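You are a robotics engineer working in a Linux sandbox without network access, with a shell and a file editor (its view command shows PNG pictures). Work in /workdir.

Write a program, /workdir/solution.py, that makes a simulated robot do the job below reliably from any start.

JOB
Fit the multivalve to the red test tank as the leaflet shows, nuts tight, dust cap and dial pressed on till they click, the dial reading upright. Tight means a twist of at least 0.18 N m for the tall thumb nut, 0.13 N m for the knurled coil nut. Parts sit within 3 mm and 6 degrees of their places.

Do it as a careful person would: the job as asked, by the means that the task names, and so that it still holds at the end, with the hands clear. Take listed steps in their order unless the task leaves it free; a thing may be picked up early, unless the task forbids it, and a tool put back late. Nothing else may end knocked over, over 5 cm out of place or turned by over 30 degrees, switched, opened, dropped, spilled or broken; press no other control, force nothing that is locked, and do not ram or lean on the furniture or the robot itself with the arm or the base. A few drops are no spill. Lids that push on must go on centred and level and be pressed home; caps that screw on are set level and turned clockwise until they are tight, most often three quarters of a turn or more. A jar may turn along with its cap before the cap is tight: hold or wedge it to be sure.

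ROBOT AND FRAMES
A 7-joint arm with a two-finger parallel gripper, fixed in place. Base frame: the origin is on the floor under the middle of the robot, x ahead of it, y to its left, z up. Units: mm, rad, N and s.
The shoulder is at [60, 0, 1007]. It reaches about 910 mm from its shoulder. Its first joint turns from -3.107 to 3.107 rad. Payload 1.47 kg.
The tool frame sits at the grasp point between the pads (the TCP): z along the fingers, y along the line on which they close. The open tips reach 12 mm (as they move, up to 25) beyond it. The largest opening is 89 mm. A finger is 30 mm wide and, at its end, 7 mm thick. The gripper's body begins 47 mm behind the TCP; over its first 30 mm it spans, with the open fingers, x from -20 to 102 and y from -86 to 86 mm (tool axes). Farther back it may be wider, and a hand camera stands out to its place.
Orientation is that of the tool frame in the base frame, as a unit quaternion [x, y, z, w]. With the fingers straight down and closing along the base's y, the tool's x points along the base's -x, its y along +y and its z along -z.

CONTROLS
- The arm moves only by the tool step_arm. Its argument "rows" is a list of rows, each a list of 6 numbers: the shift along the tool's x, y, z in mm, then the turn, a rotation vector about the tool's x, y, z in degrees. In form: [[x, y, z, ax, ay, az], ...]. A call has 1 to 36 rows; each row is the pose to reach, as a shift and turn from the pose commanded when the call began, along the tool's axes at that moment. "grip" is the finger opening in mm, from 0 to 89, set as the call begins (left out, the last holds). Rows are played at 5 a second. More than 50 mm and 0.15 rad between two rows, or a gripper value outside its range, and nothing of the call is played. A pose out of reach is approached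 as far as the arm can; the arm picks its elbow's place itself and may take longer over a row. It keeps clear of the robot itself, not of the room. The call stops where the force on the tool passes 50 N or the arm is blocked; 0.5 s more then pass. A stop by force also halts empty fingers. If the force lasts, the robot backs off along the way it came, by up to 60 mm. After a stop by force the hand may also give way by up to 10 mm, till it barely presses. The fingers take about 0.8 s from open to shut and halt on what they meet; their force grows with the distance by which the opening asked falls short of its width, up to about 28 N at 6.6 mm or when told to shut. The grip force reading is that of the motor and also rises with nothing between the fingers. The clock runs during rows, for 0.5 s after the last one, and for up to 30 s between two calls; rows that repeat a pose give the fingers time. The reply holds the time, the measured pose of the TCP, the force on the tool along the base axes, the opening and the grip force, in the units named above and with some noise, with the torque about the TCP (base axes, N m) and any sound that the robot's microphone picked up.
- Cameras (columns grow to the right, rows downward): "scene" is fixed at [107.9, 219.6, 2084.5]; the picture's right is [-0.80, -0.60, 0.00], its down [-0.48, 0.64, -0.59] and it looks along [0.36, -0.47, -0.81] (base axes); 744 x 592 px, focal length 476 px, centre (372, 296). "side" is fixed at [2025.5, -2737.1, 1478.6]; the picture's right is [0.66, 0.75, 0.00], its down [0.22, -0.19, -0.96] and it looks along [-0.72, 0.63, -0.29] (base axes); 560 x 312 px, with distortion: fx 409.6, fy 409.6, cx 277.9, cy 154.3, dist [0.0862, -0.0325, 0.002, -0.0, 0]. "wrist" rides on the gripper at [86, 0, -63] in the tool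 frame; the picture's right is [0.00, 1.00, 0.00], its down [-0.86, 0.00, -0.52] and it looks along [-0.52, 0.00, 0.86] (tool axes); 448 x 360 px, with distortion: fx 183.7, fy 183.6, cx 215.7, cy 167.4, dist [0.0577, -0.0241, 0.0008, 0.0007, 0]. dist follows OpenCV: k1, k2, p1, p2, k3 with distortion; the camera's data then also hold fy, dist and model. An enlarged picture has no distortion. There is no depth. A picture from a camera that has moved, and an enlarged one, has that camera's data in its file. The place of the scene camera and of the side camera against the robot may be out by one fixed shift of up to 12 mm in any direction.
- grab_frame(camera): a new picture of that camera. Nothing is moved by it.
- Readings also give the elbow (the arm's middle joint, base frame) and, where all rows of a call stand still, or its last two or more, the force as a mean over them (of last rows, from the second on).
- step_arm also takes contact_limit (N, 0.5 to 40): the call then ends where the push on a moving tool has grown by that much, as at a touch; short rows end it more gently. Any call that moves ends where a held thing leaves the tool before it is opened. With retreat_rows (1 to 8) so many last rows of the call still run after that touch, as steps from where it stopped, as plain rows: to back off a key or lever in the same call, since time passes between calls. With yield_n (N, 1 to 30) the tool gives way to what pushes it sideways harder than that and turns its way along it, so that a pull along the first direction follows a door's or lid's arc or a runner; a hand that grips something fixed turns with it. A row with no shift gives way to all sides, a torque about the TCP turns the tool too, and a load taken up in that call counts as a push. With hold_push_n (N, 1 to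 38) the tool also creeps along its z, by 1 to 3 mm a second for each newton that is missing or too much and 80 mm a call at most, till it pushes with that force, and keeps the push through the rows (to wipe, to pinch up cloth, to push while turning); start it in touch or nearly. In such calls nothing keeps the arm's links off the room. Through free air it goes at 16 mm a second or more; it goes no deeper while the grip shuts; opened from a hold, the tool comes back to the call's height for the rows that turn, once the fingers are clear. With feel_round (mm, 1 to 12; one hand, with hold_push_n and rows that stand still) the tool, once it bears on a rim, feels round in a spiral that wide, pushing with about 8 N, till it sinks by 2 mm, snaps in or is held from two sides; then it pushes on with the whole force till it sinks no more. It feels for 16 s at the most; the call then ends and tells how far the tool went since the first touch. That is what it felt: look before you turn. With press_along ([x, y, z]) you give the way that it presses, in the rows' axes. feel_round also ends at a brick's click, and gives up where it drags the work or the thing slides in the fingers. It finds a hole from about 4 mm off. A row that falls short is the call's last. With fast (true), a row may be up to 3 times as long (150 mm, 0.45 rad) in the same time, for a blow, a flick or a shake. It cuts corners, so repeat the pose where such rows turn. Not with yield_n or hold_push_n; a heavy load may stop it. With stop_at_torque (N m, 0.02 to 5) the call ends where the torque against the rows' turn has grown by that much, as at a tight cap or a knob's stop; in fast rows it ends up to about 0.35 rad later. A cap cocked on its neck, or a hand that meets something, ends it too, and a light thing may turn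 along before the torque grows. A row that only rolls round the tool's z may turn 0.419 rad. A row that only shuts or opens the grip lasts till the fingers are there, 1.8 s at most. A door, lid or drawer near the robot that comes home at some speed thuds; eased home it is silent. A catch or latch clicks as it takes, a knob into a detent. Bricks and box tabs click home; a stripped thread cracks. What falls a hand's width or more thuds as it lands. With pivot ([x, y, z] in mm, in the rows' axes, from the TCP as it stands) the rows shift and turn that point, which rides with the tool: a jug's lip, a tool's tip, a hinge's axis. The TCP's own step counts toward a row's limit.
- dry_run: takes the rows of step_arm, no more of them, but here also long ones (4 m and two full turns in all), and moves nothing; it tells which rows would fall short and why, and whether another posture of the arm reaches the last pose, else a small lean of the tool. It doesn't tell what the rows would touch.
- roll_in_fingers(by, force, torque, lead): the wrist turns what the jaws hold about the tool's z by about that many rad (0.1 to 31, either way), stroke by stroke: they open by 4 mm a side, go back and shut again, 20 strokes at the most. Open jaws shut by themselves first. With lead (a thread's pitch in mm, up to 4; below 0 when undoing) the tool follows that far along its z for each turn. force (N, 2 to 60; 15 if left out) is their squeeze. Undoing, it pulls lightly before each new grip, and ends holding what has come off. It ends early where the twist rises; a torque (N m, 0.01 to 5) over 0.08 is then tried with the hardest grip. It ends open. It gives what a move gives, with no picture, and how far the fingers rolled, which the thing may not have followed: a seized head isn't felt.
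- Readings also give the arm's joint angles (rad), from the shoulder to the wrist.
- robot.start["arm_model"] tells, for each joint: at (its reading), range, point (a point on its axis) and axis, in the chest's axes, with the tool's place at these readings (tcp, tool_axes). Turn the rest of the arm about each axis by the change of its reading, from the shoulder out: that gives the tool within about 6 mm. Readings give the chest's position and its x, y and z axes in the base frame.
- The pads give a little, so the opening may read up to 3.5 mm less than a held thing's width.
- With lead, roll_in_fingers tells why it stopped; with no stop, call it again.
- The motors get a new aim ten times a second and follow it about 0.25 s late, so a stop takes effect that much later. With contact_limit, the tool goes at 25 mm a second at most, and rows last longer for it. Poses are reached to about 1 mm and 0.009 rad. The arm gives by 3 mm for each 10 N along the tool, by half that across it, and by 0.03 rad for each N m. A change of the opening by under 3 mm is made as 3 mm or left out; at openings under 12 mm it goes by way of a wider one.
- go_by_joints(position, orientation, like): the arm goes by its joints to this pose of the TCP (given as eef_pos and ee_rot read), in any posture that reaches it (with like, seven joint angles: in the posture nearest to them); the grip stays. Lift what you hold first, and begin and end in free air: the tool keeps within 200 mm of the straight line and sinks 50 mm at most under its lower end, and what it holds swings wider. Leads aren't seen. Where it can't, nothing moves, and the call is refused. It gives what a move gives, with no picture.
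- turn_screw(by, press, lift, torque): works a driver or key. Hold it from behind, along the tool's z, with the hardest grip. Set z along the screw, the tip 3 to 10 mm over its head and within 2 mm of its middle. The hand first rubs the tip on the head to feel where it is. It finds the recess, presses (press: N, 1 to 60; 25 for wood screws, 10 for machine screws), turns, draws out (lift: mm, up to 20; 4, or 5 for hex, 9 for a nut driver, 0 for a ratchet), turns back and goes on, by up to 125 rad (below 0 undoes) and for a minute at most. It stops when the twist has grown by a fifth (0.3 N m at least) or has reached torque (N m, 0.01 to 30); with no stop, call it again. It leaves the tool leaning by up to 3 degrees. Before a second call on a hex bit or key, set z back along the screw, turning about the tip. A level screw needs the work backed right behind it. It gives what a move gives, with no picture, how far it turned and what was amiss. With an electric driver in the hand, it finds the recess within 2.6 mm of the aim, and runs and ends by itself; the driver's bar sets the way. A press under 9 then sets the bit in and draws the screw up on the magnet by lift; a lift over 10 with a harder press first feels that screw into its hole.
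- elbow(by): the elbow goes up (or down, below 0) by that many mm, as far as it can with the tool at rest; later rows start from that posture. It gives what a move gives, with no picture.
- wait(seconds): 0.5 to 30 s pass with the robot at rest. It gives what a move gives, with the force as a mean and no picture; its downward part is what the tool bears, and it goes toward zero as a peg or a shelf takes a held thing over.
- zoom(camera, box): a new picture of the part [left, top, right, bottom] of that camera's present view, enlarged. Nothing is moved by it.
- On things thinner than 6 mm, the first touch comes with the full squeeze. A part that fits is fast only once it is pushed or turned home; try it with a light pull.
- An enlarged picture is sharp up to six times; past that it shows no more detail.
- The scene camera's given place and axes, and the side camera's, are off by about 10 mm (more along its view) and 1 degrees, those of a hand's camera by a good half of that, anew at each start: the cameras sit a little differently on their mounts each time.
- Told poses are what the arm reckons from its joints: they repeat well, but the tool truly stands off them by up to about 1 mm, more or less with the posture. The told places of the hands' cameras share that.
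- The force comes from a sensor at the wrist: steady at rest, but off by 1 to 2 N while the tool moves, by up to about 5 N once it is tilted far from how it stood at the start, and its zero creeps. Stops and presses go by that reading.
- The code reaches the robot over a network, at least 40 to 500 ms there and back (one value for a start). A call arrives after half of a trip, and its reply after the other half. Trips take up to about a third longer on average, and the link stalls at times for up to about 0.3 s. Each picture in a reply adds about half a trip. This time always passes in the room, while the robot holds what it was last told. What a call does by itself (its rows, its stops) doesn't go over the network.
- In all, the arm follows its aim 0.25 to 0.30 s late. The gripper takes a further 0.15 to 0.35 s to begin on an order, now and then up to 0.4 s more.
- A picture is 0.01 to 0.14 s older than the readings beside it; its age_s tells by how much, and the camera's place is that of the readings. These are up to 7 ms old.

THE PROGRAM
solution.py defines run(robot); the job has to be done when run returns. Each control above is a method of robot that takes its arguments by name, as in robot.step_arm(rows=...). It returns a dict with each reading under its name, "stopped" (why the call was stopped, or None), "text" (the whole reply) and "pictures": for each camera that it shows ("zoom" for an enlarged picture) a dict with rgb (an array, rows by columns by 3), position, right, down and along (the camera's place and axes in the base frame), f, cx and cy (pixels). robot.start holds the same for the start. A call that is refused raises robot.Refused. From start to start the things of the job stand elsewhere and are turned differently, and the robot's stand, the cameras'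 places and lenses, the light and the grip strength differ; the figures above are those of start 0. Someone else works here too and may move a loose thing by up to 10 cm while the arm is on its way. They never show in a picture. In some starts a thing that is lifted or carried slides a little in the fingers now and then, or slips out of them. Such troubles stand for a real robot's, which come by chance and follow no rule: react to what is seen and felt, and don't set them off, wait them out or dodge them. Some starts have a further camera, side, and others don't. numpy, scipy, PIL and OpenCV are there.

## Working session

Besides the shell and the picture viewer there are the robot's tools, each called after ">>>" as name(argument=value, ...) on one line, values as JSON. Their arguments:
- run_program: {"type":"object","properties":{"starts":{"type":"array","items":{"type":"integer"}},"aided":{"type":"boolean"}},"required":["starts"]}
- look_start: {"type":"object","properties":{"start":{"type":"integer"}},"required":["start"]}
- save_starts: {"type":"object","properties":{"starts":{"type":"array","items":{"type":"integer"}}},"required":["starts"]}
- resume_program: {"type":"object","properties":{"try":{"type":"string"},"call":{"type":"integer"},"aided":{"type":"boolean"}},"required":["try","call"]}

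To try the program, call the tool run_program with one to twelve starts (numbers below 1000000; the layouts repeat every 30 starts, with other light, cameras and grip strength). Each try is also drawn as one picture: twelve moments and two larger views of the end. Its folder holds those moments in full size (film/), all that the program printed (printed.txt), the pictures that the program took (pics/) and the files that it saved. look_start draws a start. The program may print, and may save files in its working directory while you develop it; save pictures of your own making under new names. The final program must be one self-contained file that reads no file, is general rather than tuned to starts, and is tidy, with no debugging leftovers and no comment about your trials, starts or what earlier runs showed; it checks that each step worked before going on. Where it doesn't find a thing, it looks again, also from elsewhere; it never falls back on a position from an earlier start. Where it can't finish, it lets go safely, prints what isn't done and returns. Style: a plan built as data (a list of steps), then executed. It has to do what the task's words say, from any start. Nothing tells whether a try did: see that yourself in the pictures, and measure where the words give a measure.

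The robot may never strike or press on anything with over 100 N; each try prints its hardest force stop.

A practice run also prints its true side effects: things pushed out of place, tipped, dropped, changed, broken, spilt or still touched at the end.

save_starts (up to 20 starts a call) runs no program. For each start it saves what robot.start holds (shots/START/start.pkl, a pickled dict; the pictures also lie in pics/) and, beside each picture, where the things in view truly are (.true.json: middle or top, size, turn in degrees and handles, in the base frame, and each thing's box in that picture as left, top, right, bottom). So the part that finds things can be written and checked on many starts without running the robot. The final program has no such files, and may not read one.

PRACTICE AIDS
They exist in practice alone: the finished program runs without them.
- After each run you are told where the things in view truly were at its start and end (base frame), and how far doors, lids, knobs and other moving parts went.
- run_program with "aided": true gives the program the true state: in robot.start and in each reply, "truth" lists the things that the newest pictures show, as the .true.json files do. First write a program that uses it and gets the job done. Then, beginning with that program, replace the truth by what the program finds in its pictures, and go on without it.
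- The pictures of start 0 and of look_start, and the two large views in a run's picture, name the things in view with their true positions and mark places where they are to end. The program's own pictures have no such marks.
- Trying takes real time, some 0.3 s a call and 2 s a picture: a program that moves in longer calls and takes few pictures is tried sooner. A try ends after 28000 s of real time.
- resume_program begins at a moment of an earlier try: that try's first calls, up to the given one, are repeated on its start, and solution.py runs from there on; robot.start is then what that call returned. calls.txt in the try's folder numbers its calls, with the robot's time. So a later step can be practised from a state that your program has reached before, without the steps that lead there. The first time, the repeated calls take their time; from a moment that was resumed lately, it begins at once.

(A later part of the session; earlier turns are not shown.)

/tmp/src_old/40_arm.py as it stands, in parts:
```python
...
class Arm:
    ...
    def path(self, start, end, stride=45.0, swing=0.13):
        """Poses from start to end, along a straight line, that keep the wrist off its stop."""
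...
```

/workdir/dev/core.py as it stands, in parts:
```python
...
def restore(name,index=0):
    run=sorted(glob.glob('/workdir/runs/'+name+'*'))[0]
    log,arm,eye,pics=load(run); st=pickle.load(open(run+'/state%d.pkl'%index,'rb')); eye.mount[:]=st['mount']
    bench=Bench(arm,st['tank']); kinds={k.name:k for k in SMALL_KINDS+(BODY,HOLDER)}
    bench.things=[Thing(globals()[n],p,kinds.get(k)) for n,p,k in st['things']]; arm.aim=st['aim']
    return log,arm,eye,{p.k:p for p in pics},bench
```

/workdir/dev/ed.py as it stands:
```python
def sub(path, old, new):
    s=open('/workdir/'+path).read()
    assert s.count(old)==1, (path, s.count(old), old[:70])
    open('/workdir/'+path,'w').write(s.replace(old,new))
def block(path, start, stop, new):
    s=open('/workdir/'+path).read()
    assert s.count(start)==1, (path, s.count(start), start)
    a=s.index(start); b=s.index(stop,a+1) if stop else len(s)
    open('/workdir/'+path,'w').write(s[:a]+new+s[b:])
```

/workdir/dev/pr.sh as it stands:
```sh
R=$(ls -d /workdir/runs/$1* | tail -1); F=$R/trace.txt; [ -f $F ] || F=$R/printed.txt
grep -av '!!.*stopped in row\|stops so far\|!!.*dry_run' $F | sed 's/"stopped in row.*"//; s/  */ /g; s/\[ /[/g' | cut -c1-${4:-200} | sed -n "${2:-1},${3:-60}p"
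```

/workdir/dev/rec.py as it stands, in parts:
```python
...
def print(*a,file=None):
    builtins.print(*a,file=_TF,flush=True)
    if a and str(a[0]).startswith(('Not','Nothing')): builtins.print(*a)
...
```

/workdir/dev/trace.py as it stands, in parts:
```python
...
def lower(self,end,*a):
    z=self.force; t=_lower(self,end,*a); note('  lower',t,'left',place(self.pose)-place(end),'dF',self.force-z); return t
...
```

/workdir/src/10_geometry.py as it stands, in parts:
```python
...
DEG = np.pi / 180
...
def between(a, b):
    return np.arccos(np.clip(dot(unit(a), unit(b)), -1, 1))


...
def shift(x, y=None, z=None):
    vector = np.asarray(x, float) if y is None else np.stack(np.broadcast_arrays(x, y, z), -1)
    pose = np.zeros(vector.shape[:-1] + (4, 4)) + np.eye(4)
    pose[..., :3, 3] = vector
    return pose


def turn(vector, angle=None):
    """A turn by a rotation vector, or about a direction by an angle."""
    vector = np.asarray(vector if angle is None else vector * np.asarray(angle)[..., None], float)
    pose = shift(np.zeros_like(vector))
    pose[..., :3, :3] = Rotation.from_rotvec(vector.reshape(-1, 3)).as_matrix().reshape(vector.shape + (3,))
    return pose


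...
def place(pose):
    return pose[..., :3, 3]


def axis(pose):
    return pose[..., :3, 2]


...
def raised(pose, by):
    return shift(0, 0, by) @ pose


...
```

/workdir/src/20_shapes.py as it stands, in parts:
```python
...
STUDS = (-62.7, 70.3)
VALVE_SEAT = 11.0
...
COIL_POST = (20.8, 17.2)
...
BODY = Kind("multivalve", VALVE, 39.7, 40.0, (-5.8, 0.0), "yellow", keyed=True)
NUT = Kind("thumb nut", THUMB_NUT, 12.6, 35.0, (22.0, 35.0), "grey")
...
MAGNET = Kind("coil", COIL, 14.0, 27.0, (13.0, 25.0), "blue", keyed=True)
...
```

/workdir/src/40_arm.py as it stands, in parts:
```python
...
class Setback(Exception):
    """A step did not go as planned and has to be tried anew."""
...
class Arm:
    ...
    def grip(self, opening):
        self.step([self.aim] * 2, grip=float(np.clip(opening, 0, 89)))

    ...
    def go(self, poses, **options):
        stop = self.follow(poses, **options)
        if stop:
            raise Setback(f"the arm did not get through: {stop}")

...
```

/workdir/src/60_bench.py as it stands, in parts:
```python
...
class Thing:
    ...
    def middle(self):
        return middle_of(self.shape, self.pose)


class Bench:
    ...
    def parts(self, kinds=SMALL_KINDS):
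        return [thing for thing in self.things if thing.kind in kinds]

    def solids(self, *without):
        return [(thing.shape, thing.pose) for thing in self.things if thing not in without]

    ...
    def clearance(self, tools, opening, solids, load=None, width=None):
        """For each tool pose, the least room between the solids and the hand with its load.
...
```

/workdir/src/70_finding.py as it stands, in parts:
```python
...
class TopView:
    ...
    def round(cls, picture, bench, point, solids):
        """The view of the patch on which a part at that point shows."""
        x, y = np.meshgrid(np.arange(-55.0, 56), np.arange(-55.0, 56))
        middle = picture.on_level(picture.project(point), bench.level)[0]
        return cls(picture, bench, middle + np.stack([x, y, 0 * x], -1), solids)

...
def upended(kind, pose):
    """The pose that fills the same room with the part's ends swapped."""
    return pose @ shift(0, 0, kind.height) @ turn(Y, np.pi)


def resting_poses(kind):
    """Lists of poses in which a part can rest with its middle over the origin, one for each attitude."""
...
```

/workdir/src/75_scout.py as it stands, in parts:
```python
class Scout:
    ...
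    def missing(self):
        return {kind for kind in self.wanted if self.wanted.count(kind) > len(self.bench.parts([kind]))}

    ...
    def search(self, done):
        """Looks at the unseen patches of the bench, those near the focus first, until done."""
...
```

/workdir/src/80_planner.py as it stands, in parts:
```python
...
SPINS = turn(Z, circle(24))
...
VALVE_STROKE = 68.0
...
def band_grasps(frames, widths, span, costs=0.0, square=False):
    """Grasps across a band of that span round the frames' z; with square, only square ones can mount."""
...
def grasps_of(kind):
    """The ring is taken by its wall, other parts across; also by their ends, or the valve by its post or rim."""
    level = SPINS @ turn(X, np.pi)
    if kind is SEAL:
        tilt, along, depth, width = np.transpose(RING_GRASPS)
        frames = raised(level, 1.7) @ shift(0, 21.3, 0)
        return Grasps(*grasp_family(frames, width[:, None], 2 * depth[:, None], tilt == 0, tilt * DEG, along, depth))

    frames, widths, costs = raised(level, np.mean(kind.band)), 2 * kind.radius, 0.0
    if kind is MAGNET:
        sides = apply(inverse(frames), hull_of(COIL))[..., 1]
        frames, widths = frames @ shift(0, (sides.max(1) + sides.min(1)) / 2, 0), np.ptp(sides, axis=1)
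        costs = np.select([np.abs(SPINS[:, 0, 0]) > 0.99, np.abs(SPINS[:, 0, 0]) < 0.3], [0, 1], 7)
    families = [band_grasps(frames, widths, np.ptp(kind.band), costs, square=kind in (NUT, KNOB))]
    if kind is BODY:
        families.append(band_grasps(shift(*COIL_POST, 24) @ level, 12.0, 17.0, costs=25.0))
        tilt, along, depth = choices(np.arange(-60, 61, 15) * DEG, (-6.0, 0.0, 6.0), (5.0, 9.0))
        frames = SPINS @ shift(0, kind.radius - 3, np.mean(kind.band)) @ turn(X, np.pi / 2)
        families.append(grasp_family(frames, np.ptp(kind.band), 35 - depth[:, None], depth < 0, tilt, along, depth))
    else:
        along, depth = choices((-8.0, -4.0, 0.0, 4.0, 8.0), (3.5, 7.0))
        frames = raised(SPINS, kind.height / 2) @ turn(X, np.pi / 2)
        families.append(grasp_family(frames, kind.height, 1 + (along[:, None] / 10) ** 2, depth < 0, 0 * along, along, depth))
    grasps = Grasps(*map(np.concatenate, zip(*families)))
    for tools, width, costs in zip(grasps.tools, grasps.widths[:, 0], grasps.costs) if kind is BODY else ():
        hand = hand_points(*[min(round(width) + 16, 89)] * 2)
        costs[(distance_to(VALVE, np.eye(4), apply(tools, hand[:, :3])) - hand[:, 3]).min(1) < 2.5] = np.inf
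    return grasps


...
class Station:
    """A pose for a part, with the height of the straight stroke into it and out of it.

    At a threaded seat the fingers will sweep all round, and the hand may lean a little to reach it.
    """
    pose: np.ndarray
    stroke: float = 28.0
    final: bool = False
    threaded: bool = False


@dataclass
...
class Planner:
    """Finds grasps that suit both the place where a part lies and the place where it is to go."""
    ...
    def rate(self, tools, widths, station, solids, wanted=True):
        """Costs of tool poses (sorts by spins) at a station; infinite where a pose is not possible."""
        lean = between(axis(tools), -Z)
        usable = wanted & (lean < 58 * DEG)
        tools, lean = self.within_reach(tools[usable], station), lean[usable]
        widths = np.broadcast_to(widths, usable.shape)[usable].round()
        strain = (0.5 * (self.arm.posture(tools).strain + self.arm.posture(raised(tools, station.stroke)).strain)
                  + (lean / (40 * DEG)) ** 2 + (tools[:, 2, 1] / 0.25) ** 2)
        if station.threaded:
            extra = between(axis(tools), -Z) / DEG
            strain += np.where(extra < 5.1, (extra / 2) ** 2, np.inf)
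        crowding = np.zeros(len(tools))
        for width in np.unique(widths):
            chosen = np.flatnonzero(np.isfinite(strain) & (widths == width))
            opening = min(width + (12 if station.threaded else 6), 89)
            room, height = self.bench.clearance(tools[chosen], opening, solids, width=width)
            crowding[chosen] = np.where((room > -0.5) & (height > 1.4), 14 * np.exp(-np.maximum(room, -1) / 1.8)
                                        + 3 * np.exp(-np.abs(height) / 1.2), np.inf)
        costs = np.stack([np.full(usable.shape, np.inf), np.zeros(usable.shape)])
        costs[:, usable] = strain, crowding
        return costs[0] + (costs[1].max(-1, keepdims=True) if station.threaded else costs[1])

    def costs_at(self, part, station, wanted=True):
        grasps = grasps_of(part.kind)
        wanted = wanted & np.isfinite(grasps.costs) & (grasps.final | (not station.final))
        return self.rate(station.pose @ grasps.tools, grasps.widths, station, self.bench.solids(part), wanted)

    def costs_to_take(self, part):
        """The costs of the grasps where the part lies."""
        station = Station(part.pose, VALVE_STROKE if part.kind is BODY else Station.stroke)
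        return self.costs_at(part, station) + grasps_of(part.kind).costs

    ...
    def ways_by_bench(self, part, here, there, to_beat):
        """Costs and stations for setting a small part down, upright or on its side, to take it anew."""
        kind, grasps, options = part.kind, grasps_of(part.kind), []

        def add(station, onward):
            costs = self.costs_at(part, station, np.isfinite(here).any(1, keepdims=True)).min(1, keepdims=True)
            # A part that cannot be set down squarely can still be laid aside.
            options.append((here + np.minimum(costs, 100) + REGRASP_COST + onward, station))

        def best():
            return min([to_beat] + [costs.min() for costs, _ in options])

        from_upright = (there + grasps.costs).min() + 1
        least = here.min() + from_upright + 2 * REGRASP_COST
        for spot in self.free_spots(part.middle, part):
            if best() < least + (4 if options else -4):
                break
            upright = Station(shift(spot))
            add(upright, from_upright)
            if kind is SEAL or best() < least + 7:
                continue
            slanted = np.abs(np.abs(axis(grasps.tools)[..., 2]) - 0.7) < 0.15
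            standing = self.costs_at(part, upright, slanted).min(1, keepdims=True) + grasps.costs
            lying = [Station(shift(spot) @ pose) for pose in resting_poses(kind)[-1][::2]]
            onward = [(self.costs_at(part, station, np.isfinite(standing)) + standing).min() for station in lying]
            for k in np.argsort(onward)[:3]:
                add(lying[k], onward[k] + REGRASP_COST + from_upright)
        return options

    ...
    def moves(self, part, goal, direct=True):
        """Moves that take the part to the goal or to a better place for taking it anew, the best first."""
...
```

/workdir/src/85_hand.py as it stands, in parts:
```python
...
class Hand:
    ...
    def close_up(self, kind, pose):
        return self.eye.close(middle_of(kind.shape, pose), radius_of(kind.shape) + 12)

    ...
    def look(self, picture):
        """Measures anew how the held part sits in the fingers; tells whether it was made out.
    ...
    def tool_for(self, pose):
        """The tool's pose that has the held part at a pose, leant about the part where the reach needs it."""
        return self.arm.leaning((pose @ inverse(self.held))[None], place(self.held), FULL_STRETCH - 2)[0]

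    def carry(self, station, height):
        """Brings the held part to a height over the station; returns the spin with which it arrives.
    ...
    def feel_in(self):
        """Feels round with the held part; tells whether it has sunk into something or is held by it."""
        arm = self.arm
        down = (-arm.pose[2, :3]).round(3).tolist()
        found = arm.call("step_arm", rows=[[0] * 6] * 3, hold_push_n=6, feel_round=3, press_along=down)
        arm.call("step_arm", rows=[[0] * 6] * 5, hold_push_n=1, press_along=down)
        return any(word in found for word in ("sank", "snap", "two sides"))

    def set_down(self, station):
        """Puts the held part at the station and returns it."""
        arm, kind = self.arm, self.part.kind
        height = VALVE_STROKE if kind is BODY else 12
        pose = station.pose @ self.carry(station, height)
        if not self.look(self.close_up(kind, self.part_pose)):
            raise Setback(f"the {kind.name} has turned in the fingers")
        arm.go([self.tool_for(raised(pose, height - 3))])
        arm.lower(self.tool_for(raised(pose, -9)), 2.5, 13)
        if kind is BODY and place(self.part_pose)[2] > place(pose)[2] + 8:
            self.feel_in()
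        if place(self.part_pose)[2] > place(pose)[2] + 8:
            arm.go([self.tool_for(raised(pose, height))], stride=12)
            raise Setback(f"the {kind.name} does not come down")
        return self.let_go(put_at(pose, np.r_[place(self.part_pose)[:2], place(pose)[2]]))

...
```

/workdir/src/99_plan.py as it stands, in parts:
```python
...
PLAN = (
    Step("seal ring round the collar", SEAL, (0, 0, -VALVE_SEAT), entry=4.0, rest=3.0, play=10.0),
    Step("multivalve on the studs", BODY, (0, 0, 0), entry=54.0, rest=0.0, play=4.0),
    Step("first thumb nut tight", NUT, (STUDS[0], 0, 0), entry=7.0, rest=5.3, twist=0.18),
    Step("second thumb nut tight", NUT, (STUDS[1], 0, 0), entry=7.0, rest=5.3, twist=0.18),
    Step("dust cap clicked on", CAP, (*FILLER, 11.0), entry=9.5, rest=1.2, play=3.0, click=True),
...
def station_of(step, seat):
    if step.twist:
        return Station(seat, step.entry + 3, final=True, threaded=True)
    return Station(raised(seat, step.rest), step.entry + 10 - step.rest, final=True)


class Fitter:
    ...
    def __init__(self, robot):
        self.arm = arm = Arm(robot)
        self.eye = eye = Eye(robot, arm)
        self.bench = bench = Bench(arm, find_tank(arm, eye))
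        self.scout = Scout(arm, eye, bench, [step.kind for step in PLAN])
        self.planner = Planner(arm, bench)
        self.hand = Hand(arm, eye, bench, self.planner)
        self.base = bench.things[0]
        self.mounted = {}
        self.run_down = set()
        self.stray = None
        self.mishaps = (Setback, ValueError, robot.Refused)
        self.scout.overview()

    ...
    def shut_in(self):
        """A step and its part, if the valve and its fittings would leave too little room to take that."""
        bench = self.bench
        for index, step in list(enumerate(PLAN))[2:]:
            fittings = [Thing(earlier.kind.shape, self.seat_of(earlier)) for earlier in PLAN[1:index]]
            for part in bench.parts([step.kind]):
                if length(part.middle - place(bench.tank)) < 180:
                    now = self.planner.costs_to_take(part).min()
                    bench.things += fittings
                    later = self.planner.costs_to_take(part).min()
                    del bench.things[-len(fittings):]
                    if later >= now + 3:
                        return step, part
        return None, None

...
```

```bash
cd /workdir && grep -an "=====" runs/039_start63/trace.txt; sh dev/pr.sh 039_start63 1 400 210 | sed -n '/first thumb nut/,$p' | head -130
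```

```text
8:[25 t32] ===== seal ring round the collar real 151
26:[57 t104] ===== multivalve on the studs real 264
42:[84 t156] ===== first thumb nut tight real 351
126:[252 t543] ===== second thumb nut tight real 830
[84 t156] ===== first thumb nut tight real 351
[87 t164] visit [-158, -132] 170 True
[89 t164] see [-158, -132] [('thumb nut', 0, 1.91), ('dial', 0, 1.34)]
[89 t164] take thumb nut [-157, -133] lean 0 w25 -> ([-147, -145], 0)
[94 t174] reach_round q0.61 n281 [-0. 0.5 0.1 0.7 -0.4 -0. ] TRUE-EST [-0.7 -0.5 0.7] tilt 90/90
[96 t178] lower False left [0.33 -0.61 -0.35] dF [-0.1 -0.1 0.2]
[98 t181] took 25.6
[101 t185] in hand [-1.17 -0.27 -1.15] [-0. -2.16 0.05] q0.72 TRUE-EST [1.2 1. 0.2] tilt 90/88
[103 t188] lower True left [0.3 -0.34 10.23] dF [-0.1 -0.4 0.8]
[105 t192] let go [-158, -133]
[105 t192] take thumb nut [-158, -133] lean 53 w25 -> ([-159, -133], 1)
[110 t196] reach_round q0.53 n311 [0. -1.8 -2.8 0.1 0.5 0. ] TRUE-EST [0.2 0.4 -0.1] tilt 84/90
[112 t200] lower False left [-0.25 0.23 -0.03] dF [0. 0.5 0.2]
[114 t203] took 24.8
[117 t208] in hand [-0.52 -0.87 -0.59] [-0.17 -1.24 0.12] q0.71 TRUE-EST [0.6 1.2 -0.4] tilt 5/1
[119 t212] lower True left [0.24 0.04 10.23] dF [0. -0.1 0.3]
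[121 t215] let go [-159, -133]
[121 t215] take thumb nut [-159, -133] lean 0 w25 -> goal
[126 t221] reach_round q0.71 n272 [1.3 0.7 0. -0.2 -0.1 0. ] TRUE-EST [-0.2 -1.4 -0.1] tilt 0/0
[128 t225] lower False left [-0.66 -0.09 -0.22] dF [0.2 -0.4 -0.3]
[130 t228] took 24.8
Setback: the part slipped out of the fingers.
[137 t237] visit [-228, -76] 170 True
[139 t237] see [-236, -105] [('thumb nut', -1, 1.72), ('thumb nut', 1, 1.59)]
[140 t237] see [-228, -76] [('thumb nut', 0, 1.88), ('thumb nut', -1, 1.36)]
[141 t237] see [-235, -109] [('thumb nut', -1, 1.72), ('thumb nut', 1, 1.64)]
[141 t237] take thumb nut [-227, -76] lean 0 w25 -> ([-171, -13], 0)
[146 t250] reach_round q0.64 n278 [0. -0. 1.5 -0.8 -0.4 0. ] TRUE-EST [0.6 -0.7 0.6] tilt 90/90
[148 t254] lower False left [-0.44 -0.17 0.15] dF [-0.2 0.1 -0.1]
[150 t257] took 25.6
Setback: the part slipped out of the fingers.
[157 t267] visit [-235, -109] 170 True
[159 t267] see [-238, -69] [('thumb nut', 0, 1.52), ('thumb nut', 1, 1.27)]
[160 t267] see [-235, -109] [('thumb nut', -1, 1.58), ('thumb nut', 1, 1.19)]
[161 t267] see [-236, -67] [('thumb nut', 0, 1.5), ('thumb nut', 1, 1.04)]
[161 t267] take thumb nut [-234, -108] lean 0 w25 -> ([-183, -1], 1)
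[166 t282] reach_round q0.68 n257 [1.4 -0.1 0. -0.1 0.1 0. ] TRUE-EST [-0.6 -1. -0.1] tilt 180/180
[168 t287] lower False left [-0.45 0.14 0.16] dF [-0.2 0. 0. ]
[170 t290] took 25.2
Setback: there is no way to carry the thumb nut.
[174 t300] lower False left [0.36 0.5 0.67] dF [-0.6 -0.1 1.9]
[175 t301] put aside [-171, -133]
[179 t309] visit [-235, -66] 170 True
[181 t309] see [-171, -133] [('thumb nut', -1, 1.89), ('thumb nut', 1, 1.57)]
[182 t309] see [-235, -66] [('thumb nut', 0, 1.76), ('thumb nut', -1, 1.24)]
[182 t309] take thumb nut [-236, -66] lean 0 w25 -> ([-159, -13], 0)
[187 t321] reach_round q0.55 n280 [0. 0.5 1.7 0.3 -0.1 -0. ] 
[189 t325] lower False left [-0.06 0.19 0.34] dF [-0.1 0. 0.1]
[191 t328] took 25.2
[194 t333] in hand [0.52 -0.52 0.52] [-0. -1.5 0.04] q0.56 
[196 t336] lower True left [0.26 -0.52 11.14] dF [0.2 -0.4 0.6]
[198 t340] let go [-171, -1]
[198 t340] take thumb nut [-171, -1] lean 53 w25 -> ([-171, -1], 1)
[203 t345] reach_round q0.52 n311 [0. 2.9 -0.8 -1.1 0.3 0. ] 
[205 t349] lower False left [-0.02 -0.58 0.47] dF [-0.3 0.3 0.1]
[207 t352] took 24.8
[210 t358] in hand [-0.27 -0.8 -0.3 ] [0.06 -1.12 -0.04] q0.72 
[212 t361] lower True left [0.39 0.07 10.28] dF [0.1 -0.1 0.6]
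[214 t365] let go [-171, 0]
[214 t365] take thumb nut [-171, 0] lean 0 w25 -> goal
[219 t370] reach_round q0.70 n274 [1.2 0.4 0. 0.1 0.3 -0. ] 
[221 t374] lower False left [-0.28 0.17 0.08] dF [0.1 -0.1 0. ]
[223 t376] took 25.6
[226 t380] in hand [-0.4 -0.75 -0.39] [0.5 -0.07 0. ] q0.71 
[226 t380] base q0.75 n265 [1.19 0.32 0.25 0.05 0.06 0.15]
[231 t387] trim [-0.48 -0.38 0.7 0.01 -0.2 0.25]
[232 t388] lower True left [-0.83 0.3 7.92] dF [-0.1 -0.1 0.8]
[235 t392] holds True [-1.1 1.16 -7.4 ]
[237 t396] let go [-63, 0]
[238 t396] base q0.74 n246 [1.19 0.61 0.04 0. 0.01 0.16]
[238 t396] fault q0.72 n272 [-0.9 -1.3 1.9 -0.4 -0.6 -0. ] 
[243 t400] reach_round q0.77 n272 [0.3 -0.7 -0. -0.1 0.1 0. ] 
[245 t404] lower False left [0.28 0.08 -0.26] dF [0. -0.2 0. ]
[245 t404] trim [0.29 0.08 0.26 -0.11 0.09 -0.02]
 !! 246 roll_in_fingers ['fingers rolled: 18.85', 'strokes: 7']
[246 t468] call roll_in_fingers {'by': 20.0} [614.2 79.6 871.9] [-0.02 0.28 -0.32]
 !! 247 roll_in_fingers ['fingers rolled: 14.888', 'strokes: 7', 'stopped: the twist at the wrist rose to the torque asked for']
[247 t537] call roll_in_fingers {'by': 20.0} the twist at the wrist rose to the torque asked for [613. 80.2 870.3] [-0.15 0.08 -0.16]
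[250 t541] twist 0.3306770846360797
[252 t543] base q0.81 n201 [0.86 0.71 -0.01 -0.03 0.01 -0.12]
[252 t543] fault q0.77 n271 [-0.3 -0.1 0.8 0.3 -0.1 0. ] 
Done: first thumb nut tight.
[252 t543] ===== second thumb nut tight real 830
[255 t550] visit [-171, -132] 170 True
[257 t550] see [-171, -132] [('thumb nut', -1, 1.67), ('coil nut', 1, 1.07)]
[257 t550] take thumb nut [-170, -133] lean 0 w25 -> ([-183, -133], 1)
[262 t561] reach_round q0.65 n265 [1.5 1.4 0. -0.2 -0.5 0. ] 
[264 t566] lower False left [0.21 -0.42 -0.38] dF [-0.1 0.3 0.2]
[266 t568] took 25.2
Setback: there is no way to carry the thumb nut.
[270 t578] lower False left [0.21 0.07 0.14] dF [0.1 -0.1 -0.4]
[271 t579] put aside [-183, -133]
[275 t588] visit [-182, -134] 250 True
[277 t588] see [-183, -133] [('thumb nut', -1, 1.73), ('coil nut', 1, 1.13)]
[279 t592] visit [-182, -133] 170 True
[281 t592] see [-182, -133] [('thumb nut', -1, 1.73), ('thumb nut', 1, 1.2)]
[281 t592] take thumb nut [-182, -132] lean 0 w25 -> ([-183, -133], 1)
[286 t604] reach_round q0.67 n263 [0.7 1. 0. -0.2 -0.1 0. ] TRUE-EST [-0.2 -0.7 -0.1] tilt 180/180
[288 t608] lower False left [-0.27 -0.06 0.12] dF [-0.3 0.3 -0.3]
[290 t611] took 25.2
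Setback: there is no way to carry the thumb nut.
[294 t621] lower True left [0.48 0.22 0.65] dF [0.2 -0.4 0.3]
[295 t622] put aside [-183, -133]
[299 t630] visit [-184, -134] 250 True
[301 t630] see [-183, -133] [('thumb nut', -1, 1.65), ('thumb nut', 1, 1.24)]
[303 t635] visit [-184, -132] 170 True
[305 t635] see [-184, -132] [('thumb nut', -1, 1.67), ('thumb nut', 1, 1.14)]
[305 t635] take thumb nut [-184, -131] lean 0 w25 -> ([-183, -133], 1)
[310 t646] reach_round q0.67 n263 [1.4 -1. 0.1 -0.1 -0.6 0. ] TRUE-EST [-0.1 -1.6 -0.1] tilt 180/180
[312 t651] lower False left [-0.05 0.05 0.23] dF [0.2 -0.2 -0.1]
[314 t653] took 25.2
Setback: there is no way to carry the thumb nut.
[318 t662] lower False left [-0.3 -0.08 0. ] dF [-0.5 0. 0.1]
[319 t664] put aside [-171, -133]
[323 t672] visit [-172, -134] 250 True
[325 t672] see [-170, -133] [('thumb nut', -1, 1.73), ('thumb nut', 1, 1.24)]
[327 t677] visit [-171, -131] 170 True
[329 t677] see [-171, -131] [('thumb nut', -1, 1.71), ('coil nut', 1, 1.08)]
[329 t677] take thumb nut [-170, -132] lean 0 w25 -> ([-171, -133], 1)
[334 t688] reach_round q0.65 n260 [1.3 1.3 0. 0.4 -0.5 0. ] 
[336 t692] lower False left [0.26 -0.4 0.41] dF [0. -0.4 0.3]
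[338 t695] took 25.2
Setback: there is no way to carry the thumb nut.
[342 t704] lower False left [-0.06 0.04 -0.33] dF [-0.2 0. 0. ]
[343 t706] put aside [-187, -135]
[347 t714] visit [-188, -136] 250 True
[349 t714] see [-183, -133] [('thumb nut', -1, 1.67), ('coil nut', 1, 1.16)]
[351 t718] visit [-183, -133] 170 True
[353 t718] see [-183, -133] [('thumb nut', -1, 1.69), ('coil nut', 1, 1.14)]
[353 t718] take thumb nut [-182, -132] lean 0 w25 -> ([-123, -133], 1)
```

```bash
cd /workdir && cat dev/core.py && cat dev/t12.py | head -50; ls dev
```

```text
import glob,os
_src=''.join(open(f).read() for f in sorted(glob.glob('/workdir/src/*.py')))
exec(compile(_src,'core_src','exec'))
import pickle
from PIL import Image, ImageDraw
def tool_of(d):
    T=np.eye(4); T[:3,3]=d['tool'][0]; T[:3,:3]=d['tool'][1]; return T
def overlay(pic,items,others=(),zoom=1,spacing=1.5):
    im=cv2.resize(pic.rgb,None,fx=zoom,fy=zoom,interpolation=cv2.INTER_CUBIC).copy()
    for shape,pose in items:
        _,px,_=visible_edges(pic,shape,pose,others,spacing)
        for u,v in px: cv2.circle(im,(int(round((u+.5)*zoom-.5)),int(round((v+.5)*zoom-.5))),0 if zoom<2 else 1,(255,0,255),-1)
    return im
def sheet(ims,out,cols=4):
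    h=max(i.shape[0] for i in ims); w=max(i.shape[1] for i in ims)
    W=np.zeros((h*((len(ims)+cols-1)//cols),w*cols,3),np.uint8)
    for k,i in enumerate(ims): W[(k//cols)*h:(k//cols)*h+i.shape[0],(k%cols)*w:(k%cols)*w+i.shape[1]]=i
    Image.fromarray(W).save(out)
np.set_printoptions(precision=2,suppress=True,linewidth=160)
class R: pass
def load(run):
    log=pickle.load(open(run+'/log.pkl','rb')); r=R(); r.start=log[0][2]; arm=Arm(r); eye=Eye(r,arm); pics=[]
    for k,(name,kw,rep) in enumerate(log):
        if name in('zoom','grab_frame'):
            p=Picture(rep['pictures']['zoom' if name=='zoom' else kw['camera']],eye.mount,arm.pose,arm.opening); p.k=k; p.kind=name; p.truth=rep.get('truth'); pics.append(p)
        elif name!='dry_run': arm._take(rep)
    return log,arm,eye,pics
import json
def things_of(i): return json.load(open(f'/workdir/shots/{i}/pics/000_scene.true.json'))['things']
def true_tank(i):
    t=[o for o in things_of(i) if o['name']=='multivalve'][0]
    return shift(t['centre'][0],t['centre'][1],810)@turn(Z*t['yaw']*DEG)@shift(-213.5,-40,0)
NAME2SHAPE={'valve coil':COIL,'tall thumb nut':THUMB_NUT,'dust cap':DUST_CAP,'level dial':DIAL,'knurled coil nut':COIL_NUT}
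def datasets():
    for run in sorted(glob.glob('/workdir/runs/02[67]_*')):
        m=pickle.load(open(run+'/meta.pkl','rb'))
        if len(m['looks'])<10: continue
        log,arm,eye,pics=load(run); eye.mount[:]=m['mount']
        yield run.split('start')[1],m,arm,eye,{p.k:p for p in pics}
def true_pose(o,level):
    if o['tilt']>45: return shift(*o['centre'][:2],level+12.6)@turn(Z,o['yaw']*DEG+np.pi)@turn(Y,np.pi/2)@shift(0,0,-17.5)
    return shift(*o['centre'][:2],level)@turn(Z,o['yaw']*DEG)@shift(0,-2*(o['name']=='valve coil'),0)
NAME2KIND={'valve coil':MAGNET,'tall thumb nut':NUT,'dust cap':CAP,'level dial':GAUGE,'knurled coil nut':KNOB,'seal ring':SEAL,'multivalve':BODY}
def bench_of(m,arm):
    tank=m['tank']; bench=Bench(arm,tank)
    bench.add(VALVE, tank @ shift(210, 40, 0)); bench.add(VALVE_STAND, tank @ shift(210, 40, -70)); bench.add(RING_STAND, tank @ shift(145, -120, -70)); bench.add(LEAFLET,m['leaflet'])
    return bench
def restore(name,index=0):
    run=sorted(glob.glob('/workdir/runs/'+name+'*'))[0]
    log,arm,eye,pics=load(run); st=pickle.load(open(run+'/state%d.pkl'%index,'rb')); eye.mount[:]=st['mount']
    bench=Bench(arm,st['tank']); kinds={k.name:k for k in SMALL_KINDS+(BODY,HOLDER)}
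    bench.things=[Thing(globals()[n],p,kinds.get(k)) for n,p,k in st['things']]; arm.aim=st['aim']
    return log,arm,eye,{p.k:p for p in pics},bench
import sys; sys.path.insert(0,'/workdir/dev')
from core import *
K={k.name:k for k in SMALL_KINDS+(BODY,)}; rows={}
for run in sorted(sum([glob.glob('/workdir/runs/%s*'%a) for a in sys.argv[1:]],[])):
    log,arm,eye,pics=load(run); m=pickle.load(open(run+'/meta.pkl','rb')); eye.mount[:]=m['mount']; pics={p.k:p for p in pics}
    for L in m['looks']:
        p=pics[L['k']]; kind=K[L['kind']]; b=R(); b.solids=lambda: [(globals()[n],q) for n,q in L['solids']]
        h=Hand(arm,eye,b,None); h.part=Thing(kind.shape,None,kind); h.held=L['before']; ok=h.look(p)
        c=(0,0,np.mean(kind.band)); d=apply(h.held,c)-apply(L['after'],c); q=[refine([p],kind.shape,p.tool@x,(.01,)*6,b.solids(),(0.6,)).quality for x in (L['after'],h.held)]
        tr=min(p.truth,key=lambda o:length(np.array(o['centre'])-apply(p.tool@h.held,c)))
        e=[(np.array(tr['centre'])-middle_of(kind.shape,p.tool@x))@p.tool[:3,:3] for x in (L['after'],h.held)]
        if length(d)>0.9 or not ok: print(run[-11:],L['k'],kind.name,ok,'d',d.round(1),'q',np.round(q,2),'err old',e[0].round(1),'new',e[1].round(1))
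        rows.setdefault(kind.name,[]).append(q)
print({k:(len(v),np.mean(v,0).round(2)) for k,v in rows.items()})
base.py
boot.py
build.py
core.py
dr.py
drop.py
ed.py
geom.py
geom14.pkl
geom14b.pkl
geom2.py
j.py
lib.py
lk.py
mont.py
ov.py
pics.py
pr.sh
rec.py
show.py
slips.py
sum.sh
t1.py
t10.py
t11.py
t12.py
t2.py
t20.py
t21.py
t3.py
t4.py
t5.py
t6.py
t7.py
t8.py
t9.py
trace.py
x1.py
x10.py
x2.py
x3.py
x4.py
x5.py
x6.py
x7.py
x8.py
x9.py
y1.py
```

```bash
cd /workdir && cat > dev/t22.py <<'EOF'
import sys,time; sys.path.insert(0,'/workdir/dev')
from core import *
log,arm,eye,pics,bench=restore('039_start63',3)
pl=Planner(arm,bench)
part=[p for p in bench.parts([NUT])][0]
print(part.pose)
seat=raised(bench.tank,VALVE_SEAT)@shift(STUDS[1],0,0)
goal=station_of(PLAN[3],seat)
g=grasps_of(NUT)
here=pl.costs_to_take(part); there=pl.costs_at(part,goal)
tilt=np.degrees(between(axis(g.tools[:,0]),-Z))
print('here',here.min(),'there',there.min())
for t in np.unique(tilt.round()):
    m=tilt.round()==t
    print(t,here[m].min().round(1),g.costs[m].min().round(1))
for c,s in pl.ways_by_bench(part,here,there,np.inf): print(c.min(),axis(s.pose),place(s.pose))
EOF
python3 dev/t22.py
```

```text
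[[ -1.     0.    -0.01 444.08]
 [ -0.     1.     0.02  63.26]
 [  0.01   0.02  -1.   774.61]
 [  0.     0.     0.     1.  ]]
here 1.449383339484608 there 0.011960232487857774
0.0 inf 0.0
8.0 inf 0.0
15.0 inf 0.0
23.0 inf 0.0
30.0 inf 0.0
38.0 inf 0.0
45.0 inf 0.0
53.0 inf 0.0
60.0 inf 0.0
68.0 inf 0.0
75.0 inf 0.0
83.0 inf 0.0
90.0 inf 0.0
97.0 inf 0.0
105.0 inf 0.0
112.0 inf 0.0
120.0 inf 0.0
127.0 8.8 0.0
135.0 6.5 0.0
142.0 4.3 0.0
150.0 4.0 0.0
157.0 2.8 0.0
165.0 2.6 0.0
172.0 2.2 0.0
180.0 1.4 0.0
107.46134357197246 [0. 0. 1.] [434.59  71.87 739.63]
117.95263645234836 [ 0.5  -0.87  0.  ] [425.84  87.03 752.23]
118.0190224393952 [0. 1. 0.] [434.59  54.37 752.23]
118.03802082041942 [0.87 0.5  0.  ] [419.44  63.12 752.23]
107.46134357197246 [0. 0. 1.] [477.05  29.47 739.63]
117.94287540396098 [ 0.5  -0.87  0.  ] [468.3   44.63 752.23]
117.96290692994137 [0.5  0.87 0.  ] [468.3   14.32 752.23]
118.12518202801007 [0. 1. 0.] [477.05  11.97 752.23]
107.46134357197246 [0. 0. 1.] [527.87 165.27 739.63]
117.55715024931827 [0. 1. 0.] [527.87 147.77 752.23]
117.67844428715466 [0.5  0.87 0.  ] [519.12 150.12 752.23]
117.81421925915643 [0.87 0.5  0.  ] [512.71 156.52 752.23]
```

```bash
cd /workdir && cat > /tmp/e.py <<'EOF'
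import sys; sys.path.insert(0,'/workdir/dev')
from ed import *
P='src/80_planner.py'
sub(P,'''    if kind is BODY:
        families.append(band_grasps(shift(*COIL_POST, 24)''','''    if kind is NUT:
        foot = band_grasps(raised(level, 1.6), 21.8, 2.8, costs=4.0)
        families.append([values[axis(foot[0])[:, 0, 2] > 0.4] for values in foot])
    if kind is BODY:
        families.append(band_grasps(shift(*COIL_POST, 24)''')
EOF
python3 /tmp/e.py
cat > dev/t23.py <<'EOF'
import sys,time; sys.path.insert(0,'/workdir/dev')
from core import *
for name in sys.argv[1:]:
  log,arm,eye,pics,bench=restore(name,3)
  pl=Planner(arm,bench)
  old=[p for p in bench.parts([NUT])][0]; spot=np.r_[old.middle[:2],bench.level]; bench.things.remove(old)
  for step in PLAN[3:]:
    kind=step.kind
    goal=station_of(step,raised(bench.tank,VALVE_SEAT)@shift(step.seat))
    atts=[p[0] for p in resting_poses(kind)]+[resting_poses(kind)[-1][k] for k in (6,12,18)]
    if kind is MAGNET: atts+= [upended(kind,np.eye(4))]+[atts[1]@turn(Z,a) for a in (np.pi/2,-np.pi/2)]
    for pose in atts:
        part=bench.add(kind.shape,shift(spot)@pose,kind); seq=[]; t=time.time()
        for _ in range(6):
            here=pl.costs_to_take(part); there=pl.costs_at(part,goal)
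            mv=next(pl.moves(part,goal),None)
            if mv is None: seq.append('NONE'); break
            tool=part.pose@mv.grasp
            if mv.station is goal: seq.append('goal l%.0f'%(between(axis(tool),-Z)/DEG)); break
            c=pl.rate(mv.station.pose@SPINS[None]@mv.grasp,mv.width,mv.station,bench.solids(part))[0]
            seq.append('%d l%.0f w%.0f c%.0f'%(round(axis(mv.station.pose)[2]),between(axis(tool),-Z)/DEG,mv.width,c.min()))
            part.pose=mv.station.pose@SPINS[c.argmin()]
        bench.things.remove(part)
        print(kind.name,axis(pose).round(),pose[:3,1].round(),seq,'%.0fs'%(time.time()-t))
EOF
python3 dev/t23.py 039_start63
```

```text
thumb nut [0. 0. 1.] [0. 1. 0.] ['goal l0'] 2s
thumb nut [ 0.  0. -1.] [0. 1. 0.] ['0 l45 w22 c4', '1 l53 w25 c1', 'goal l0'] 12s
thumb nut [1. 0. 0.] [0. 1. 0.] ['0 l0 w25 c0', '1 l53 w25 c1', 'goal l0'] 6s
thumb nut [0. 1. 0.] [-1.  0.  0.] ['1 l53 w25 c1', 'goal l0'] 2s
thumb nut [-1.  0.  0.] [-0. -1.  0.] ['0 l0 w25 c0', '1 l53 w25 c1', 'goal l0'] 3s
thumb nut [-0. -1.  0.] [ 1. -0.  0.] ['1 l53 w25 c1', 'goal l0'] 3s
dust cap [0. 0. 1.] [0. 1. 0.] ['goal l0'] 5s
dust cap [ 0.  0. -1.] [0. 1. 0.] ['1 l0 w22 cinf', 'goal l0'] 12s
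dust cap [1. 0. 0.] [0. 1. 0.] ['1 l0 w22 cinf', 'goal l0'] 10s
dust cap [0. 1. 0.] [-1.  0.  0.] ['goal l53'] 5s
dust cap [-1.  0.  0.] [-0. -1.  0.] ['1 l0 w22 cinf', 'goal l0'] 12s
dust cap [-0. -1.  0.] [ 1. -0.  0.] ['goal l53'] 7s
dial [0. 0. 1.] [0. 1. 0.] ['goal l0'] 5s
dial [ 0.  0. -1.] [0. 1. 0.] ['1 l0 w37 cinf', 'goal l0'] 11s
dial [1. 0. 0.] [0. 1. 0.] ['1 l0 w37 cinf', 'goal l0'] 14s
dial [0. 1. 0.] [-1.  0.  0.] ['goal l53'] 4s
dial [-1.  0.  0.] [-0. -1.  0.] ['1 l0 w37 cinf', 'goal l0'] 10s
dial [-0. -1.  0.] [ 1. -0.  0.] ['goal l53'] 4s
coil [0. 0. 1.] [0. 1. 0.] ['goal l0'] 8s
coil [1. 0. 0.] [0. 1. 0.] ['0 l0 w32 c0', '1 l53 w32 c1', 'goal l8'] 16s
coil [0. 1. 0.] [-1.  0.  0.] ['1 l53 w32 c1', 'goal l8'] 10s
coil [-1.  0.  0.] [-0. -1.  0.] ['0 l8 w32 c0', '1 l53 w32 c1', 'goal l8'] 15s
coil [-0. -1.  0.] [ 1. -0.  0.] ['1 l53 w32 c1', 'goal l8'] 12s
coil [ 0.  0. -1.] [0. 1. 0.] ['1 l0 w32 cinf', 'goal l0'] 11s
coil [1. 0. 0.] [-0.  0.  1.] ['0 l0 w28 c0', '1 l53 w28 c1', 'goal l0'] 11s
coil [1. 0. 0.] [ 0.  0. -1.] ['0 l0 w28 c0', '1 l53 w28 c1', 'goal l0'] 15s
coil nut [0. 0. 1.] [0. 1. 0.] ['goal l0'] 1s
coil nut [1. 0. 0.] [0. 1. 0.] ['1 l0 w23 cinf', 'goal l0'] 4s
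coil nut [0. 1. 0.] [-1.  0.  0.] ['1 l0 w23 cinf', 'goal l0'] 5s
coil nut [-1.  0.  0.] [-0. -1.  0.] ['1 l0 w23 cinf', 'goal l0'] 3s
coil nut [-0. -1.  0.] [ 1. -0.  0.] ['1 l0 w23 cinf', 'goal l0'] 4s
```

```bash
cd /workdir && cat > /tmp/e.py <<'EOF'
import sys; sys.path.insert(0,'/workdir/dev')
from ed import *
P='src/80_planner.py'
sub(P,'''    At a threaded seat the fingers will sweep all round, and the hand may lean a little to reach it.
    """''','''    At a threaded seat the fingers will sweep all round, and the hand may lean a little to reach it.
    Where slanting fingers would meet the bench first, the part may be let go higher by up to slack.
    """''')
sub(P,'''    threaded: bool = False
''','''    threaded: bool = False
    slack: float = 0.0
''')
sub(P,'''            crowding[chosen] = np.where((room > -0.5) & (height > 1.4), 14 * np.exp(-np.maximum(room, -1) / 1.8)
                                        + 3 * np.exp(-np.abs(height) / 1.2), np.inf)
''','''            cost = 14 * np.exp(-np.maximum(room, -1) / 1.8) + 3 * np.exp(-np.maximum(height, 0) / 1.2)
            sunk = np.maximum(1.4 - height, 0)
            crowding[chosen] = np.where((room > -0.5) & (sunk <= station.slack), cost + 1.5 * sunk, np.inf)
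''')
sub(P,'''        def add(station, onward):
            costs =''','''        def add(pose, onward):
            station = Station(pose, slack=12.0)
            costs =''')
sub(P,'''            upright = Station(shift(spot))
            add(upright, from_upright)
''','''            add(shift(spot), from_upright)
''')
sub(P,'''            standing = self.costs_at(part, upright, slanted).min(1, keepdims=True) + grasps.costs
            lying = [Station(shift(spot) @ pose) for pose in resting_poses(kind)[-1][::2]]
            onward = [(self.costs_at(part, station, np.isfinite(standing)) + standing).min() for station in lying]
''','''            standing = self.costs_at(part, options[-1][1], slanted).min(1, keepdims=True) + grasps.costs
            lying = shift(spot) @ resting_poses(kind)[-1][::2]
            onward = [(self.costs_at(part, Station(pose), np.isfinite(standing)) + standing).min() for pose in lying]
''')
P='src/85_hand.py'
sub(P,'''        height = VALVE_STROKE if kind is BODY else 12
        pose = station.pose @ self.carry(station, height)
        if not self.look(self.close_up(kind, self.part_pose)):
            raise Setback(f"the {kind.name} has turned in the fingers")
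        arm.go([self.tool_for(raised(pose, height - 3))])
        arm.lower(self.tool_for(raised(pose, -9)), 2.5, 13)
        if kind is BODY and place(self.part_pose)[2] > place(pose)[2] + 8:
            self.feel_in()
        if place(self.part_pose)[2] > place(pose)[2] + 8:
            arm.go([self.tool_for(raised(pose, height))], stride=12)
            raise Setback(f"the {kind.name} does not come down")
''','''        height = VALVE_STROKE if kind is BODY else 18
        pose = station.pose @ self.carry(station, height)
        if not self.look(self.close_up(kind, self.part_pose)):
            raise Setback(f"the {kind.name} has turned in the fingers")
        early = max(-self.bench.clearance(self.tool_for(pose)[None], arm.opening, [])[1][0], 0)
        arm.go([self.tool_for(raised(pose, height - 3))])
        arm.lower(self.tool_for(raised(pose, early - 9)), 2.5, 13)
        if kind is BODY and place(self.part_pose)[2] > place(pose)[2] + 8:
            self.feel_in()
        if place(self.part_pose)[2] > place(pose)[2] + early + 8:
            arm.go([self.tool_for(raised(pose, height + early))], stride=12)
            raise Setback(f"the {kind.name} does not come down")
''')
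P='src/99_plan.py'
sub(P,'''                    if later >= now + 3:
''','''                    if np.isfinite(now) and later >= now + 3:
''')
sub(P,'''        for _ in range(6):
            self.arm.grip(0)
            self.scout.search(lambda: not self.scout.missing())
''','''        for _ in self.clearings:
            self.arm.grip(0)
            self.scout.search(lambda: not self.scout.missing())
''')
sub(P,'''        self.stray = None
        self.mishaps''','''        self.stray = None
        self.clearings = iter(range(7))
        self.mishaps''')
EOF
python3 /tmp/e.py; python3 dev/t23.py 039_start63
```

```text
thumb nut [0. 0. 1.] [0. 1. 0.] ['goal l0'] 1s
thumb nut [ 0.  0. -1.] [0. 1. 0.] ['0 l45 w22 c4', '1 l53 w25 c1', 'goal l0'] 9s
thumb nut [1. 0. 0.] [0. 1. 0.] ['0 l0 w25 c0', '1 l53 w25 c1', 'goal l0'] 4s
thumb nut [0. 1. 0.] [-1.  0.  0.] ['1 l53 w25 c1', 'goal l0'] 2s
thumb nut [-1.  0.  0.] [-0. -1.  0.] ['0 l0 w25 c0', '1 l53 w25 c1', 'goal l0'] 4s
thumb nut [-0. -1.  0.] [ 1. -0.  0.] ['1 l53 w25 c1', 'goal l0'] 2s
dust cap [0. 0. 1.] [0. 1. 0.] ['goal l0'] 5s
dust cap [ 0.  0. -1.] [0. 1. 0.] ['1 l0 w22 cinf', 'goal l0'] 12s
dust cap [1. 0. 0.] [0. 1. 0.] ['1 l0 w22 cinf', 'goal l0'] 12s
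dust cap [0. 1. 0.] [-1.  0.  0.] ['goal l53'] 5s
dust cap [-1.  0.  0.] [-0. -1.  0.] ['1 l0 w22 cinf', 'goal l0'] 14s
dust cap [-0. -1.  0.] [ 1. -0.  0.] ['goal l53'] 5s
dial [0. 0. 1.] [0. 1. 0.] ['goal l0'] 5s
dial [ 0.  0. -1.] [0. 1. 0.] ['0 l53 w37 c10', '1 l38 w37 c13', 'goal l0'] 23s
dial [1. 0. 0.] [0. 1. 0.] ['0 l0 w37 c0', '1 l38 w37 c12', 'goal l0'] 21s
dial [0. 1. 0.] [-1.  0.  0.] ['goal l53'] 4s
dial [-1.  0.  0.] [-0. -1.  0.] ['0 l8 w37 c0', 'goal l53'] 19s
dial [-0. -1.  0.] [ 1. -0.  0.] ['goal l53'] 8s
coil [0. 0. 1.] [0. 1. 0.] ['goal l0'] 5s
coil [1. 0. 0.] [0. 1. 0.] ['0 l0 w32 c0', '1 l53 w32 c1', 'goal l8'] 15s
coil [0. 1. 0.] [-1.  0.  0.] ['1 l53 w32 c1', 'goal l8'] 9s
coil [-1.  0.  0.] [-0. -1.  0.] ['0 l8 w32 c0', '1 l53 w32 c1', 'goal l8'] 14s
coil [-0. -1.  0.] [ 1. -0.  0.] ['1 l53 w32 c1', 'goal l8'] 9s
coil [ 0.  0. -1.] [0. 1. 0.] ['0 l53 w28 c17', '1 l53 w28 c1', 'goal l0'] 20s
coil [1. 0. 0.] [-0.  0.  1.] ['0 l0 w28 c0', '1 l53 w28 c1', 'goal l0'] 13s
coil [1. 0. 0.] [ 0.  0. -1.] ['0 l0 w28 c0', '1 l53 w28 c1', 'goal l0'] 13s
coil nut [0. 0. 1.] [0. 1. 0.] ['goal l0'] 1s
coil nut [1. 0. 0.] [0. 1. 0.] ['1 l0 w23 cinf', 'goal l0'] 6s
coil nut [0. 1. 0.] [-1.  0.  0.] ['1 l0 w23 cinf', 'goal l0'] 6s
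coil nut [-1.  0.  0.] [-0. -1.  0.] ['1 l0 w23 cinf', 'goal l0'] 4s
coil nut [-0. -1.  0.] [ 1. -0.  0.] ['1 l0 w23 cinf', 'goal l0'] 4s
```

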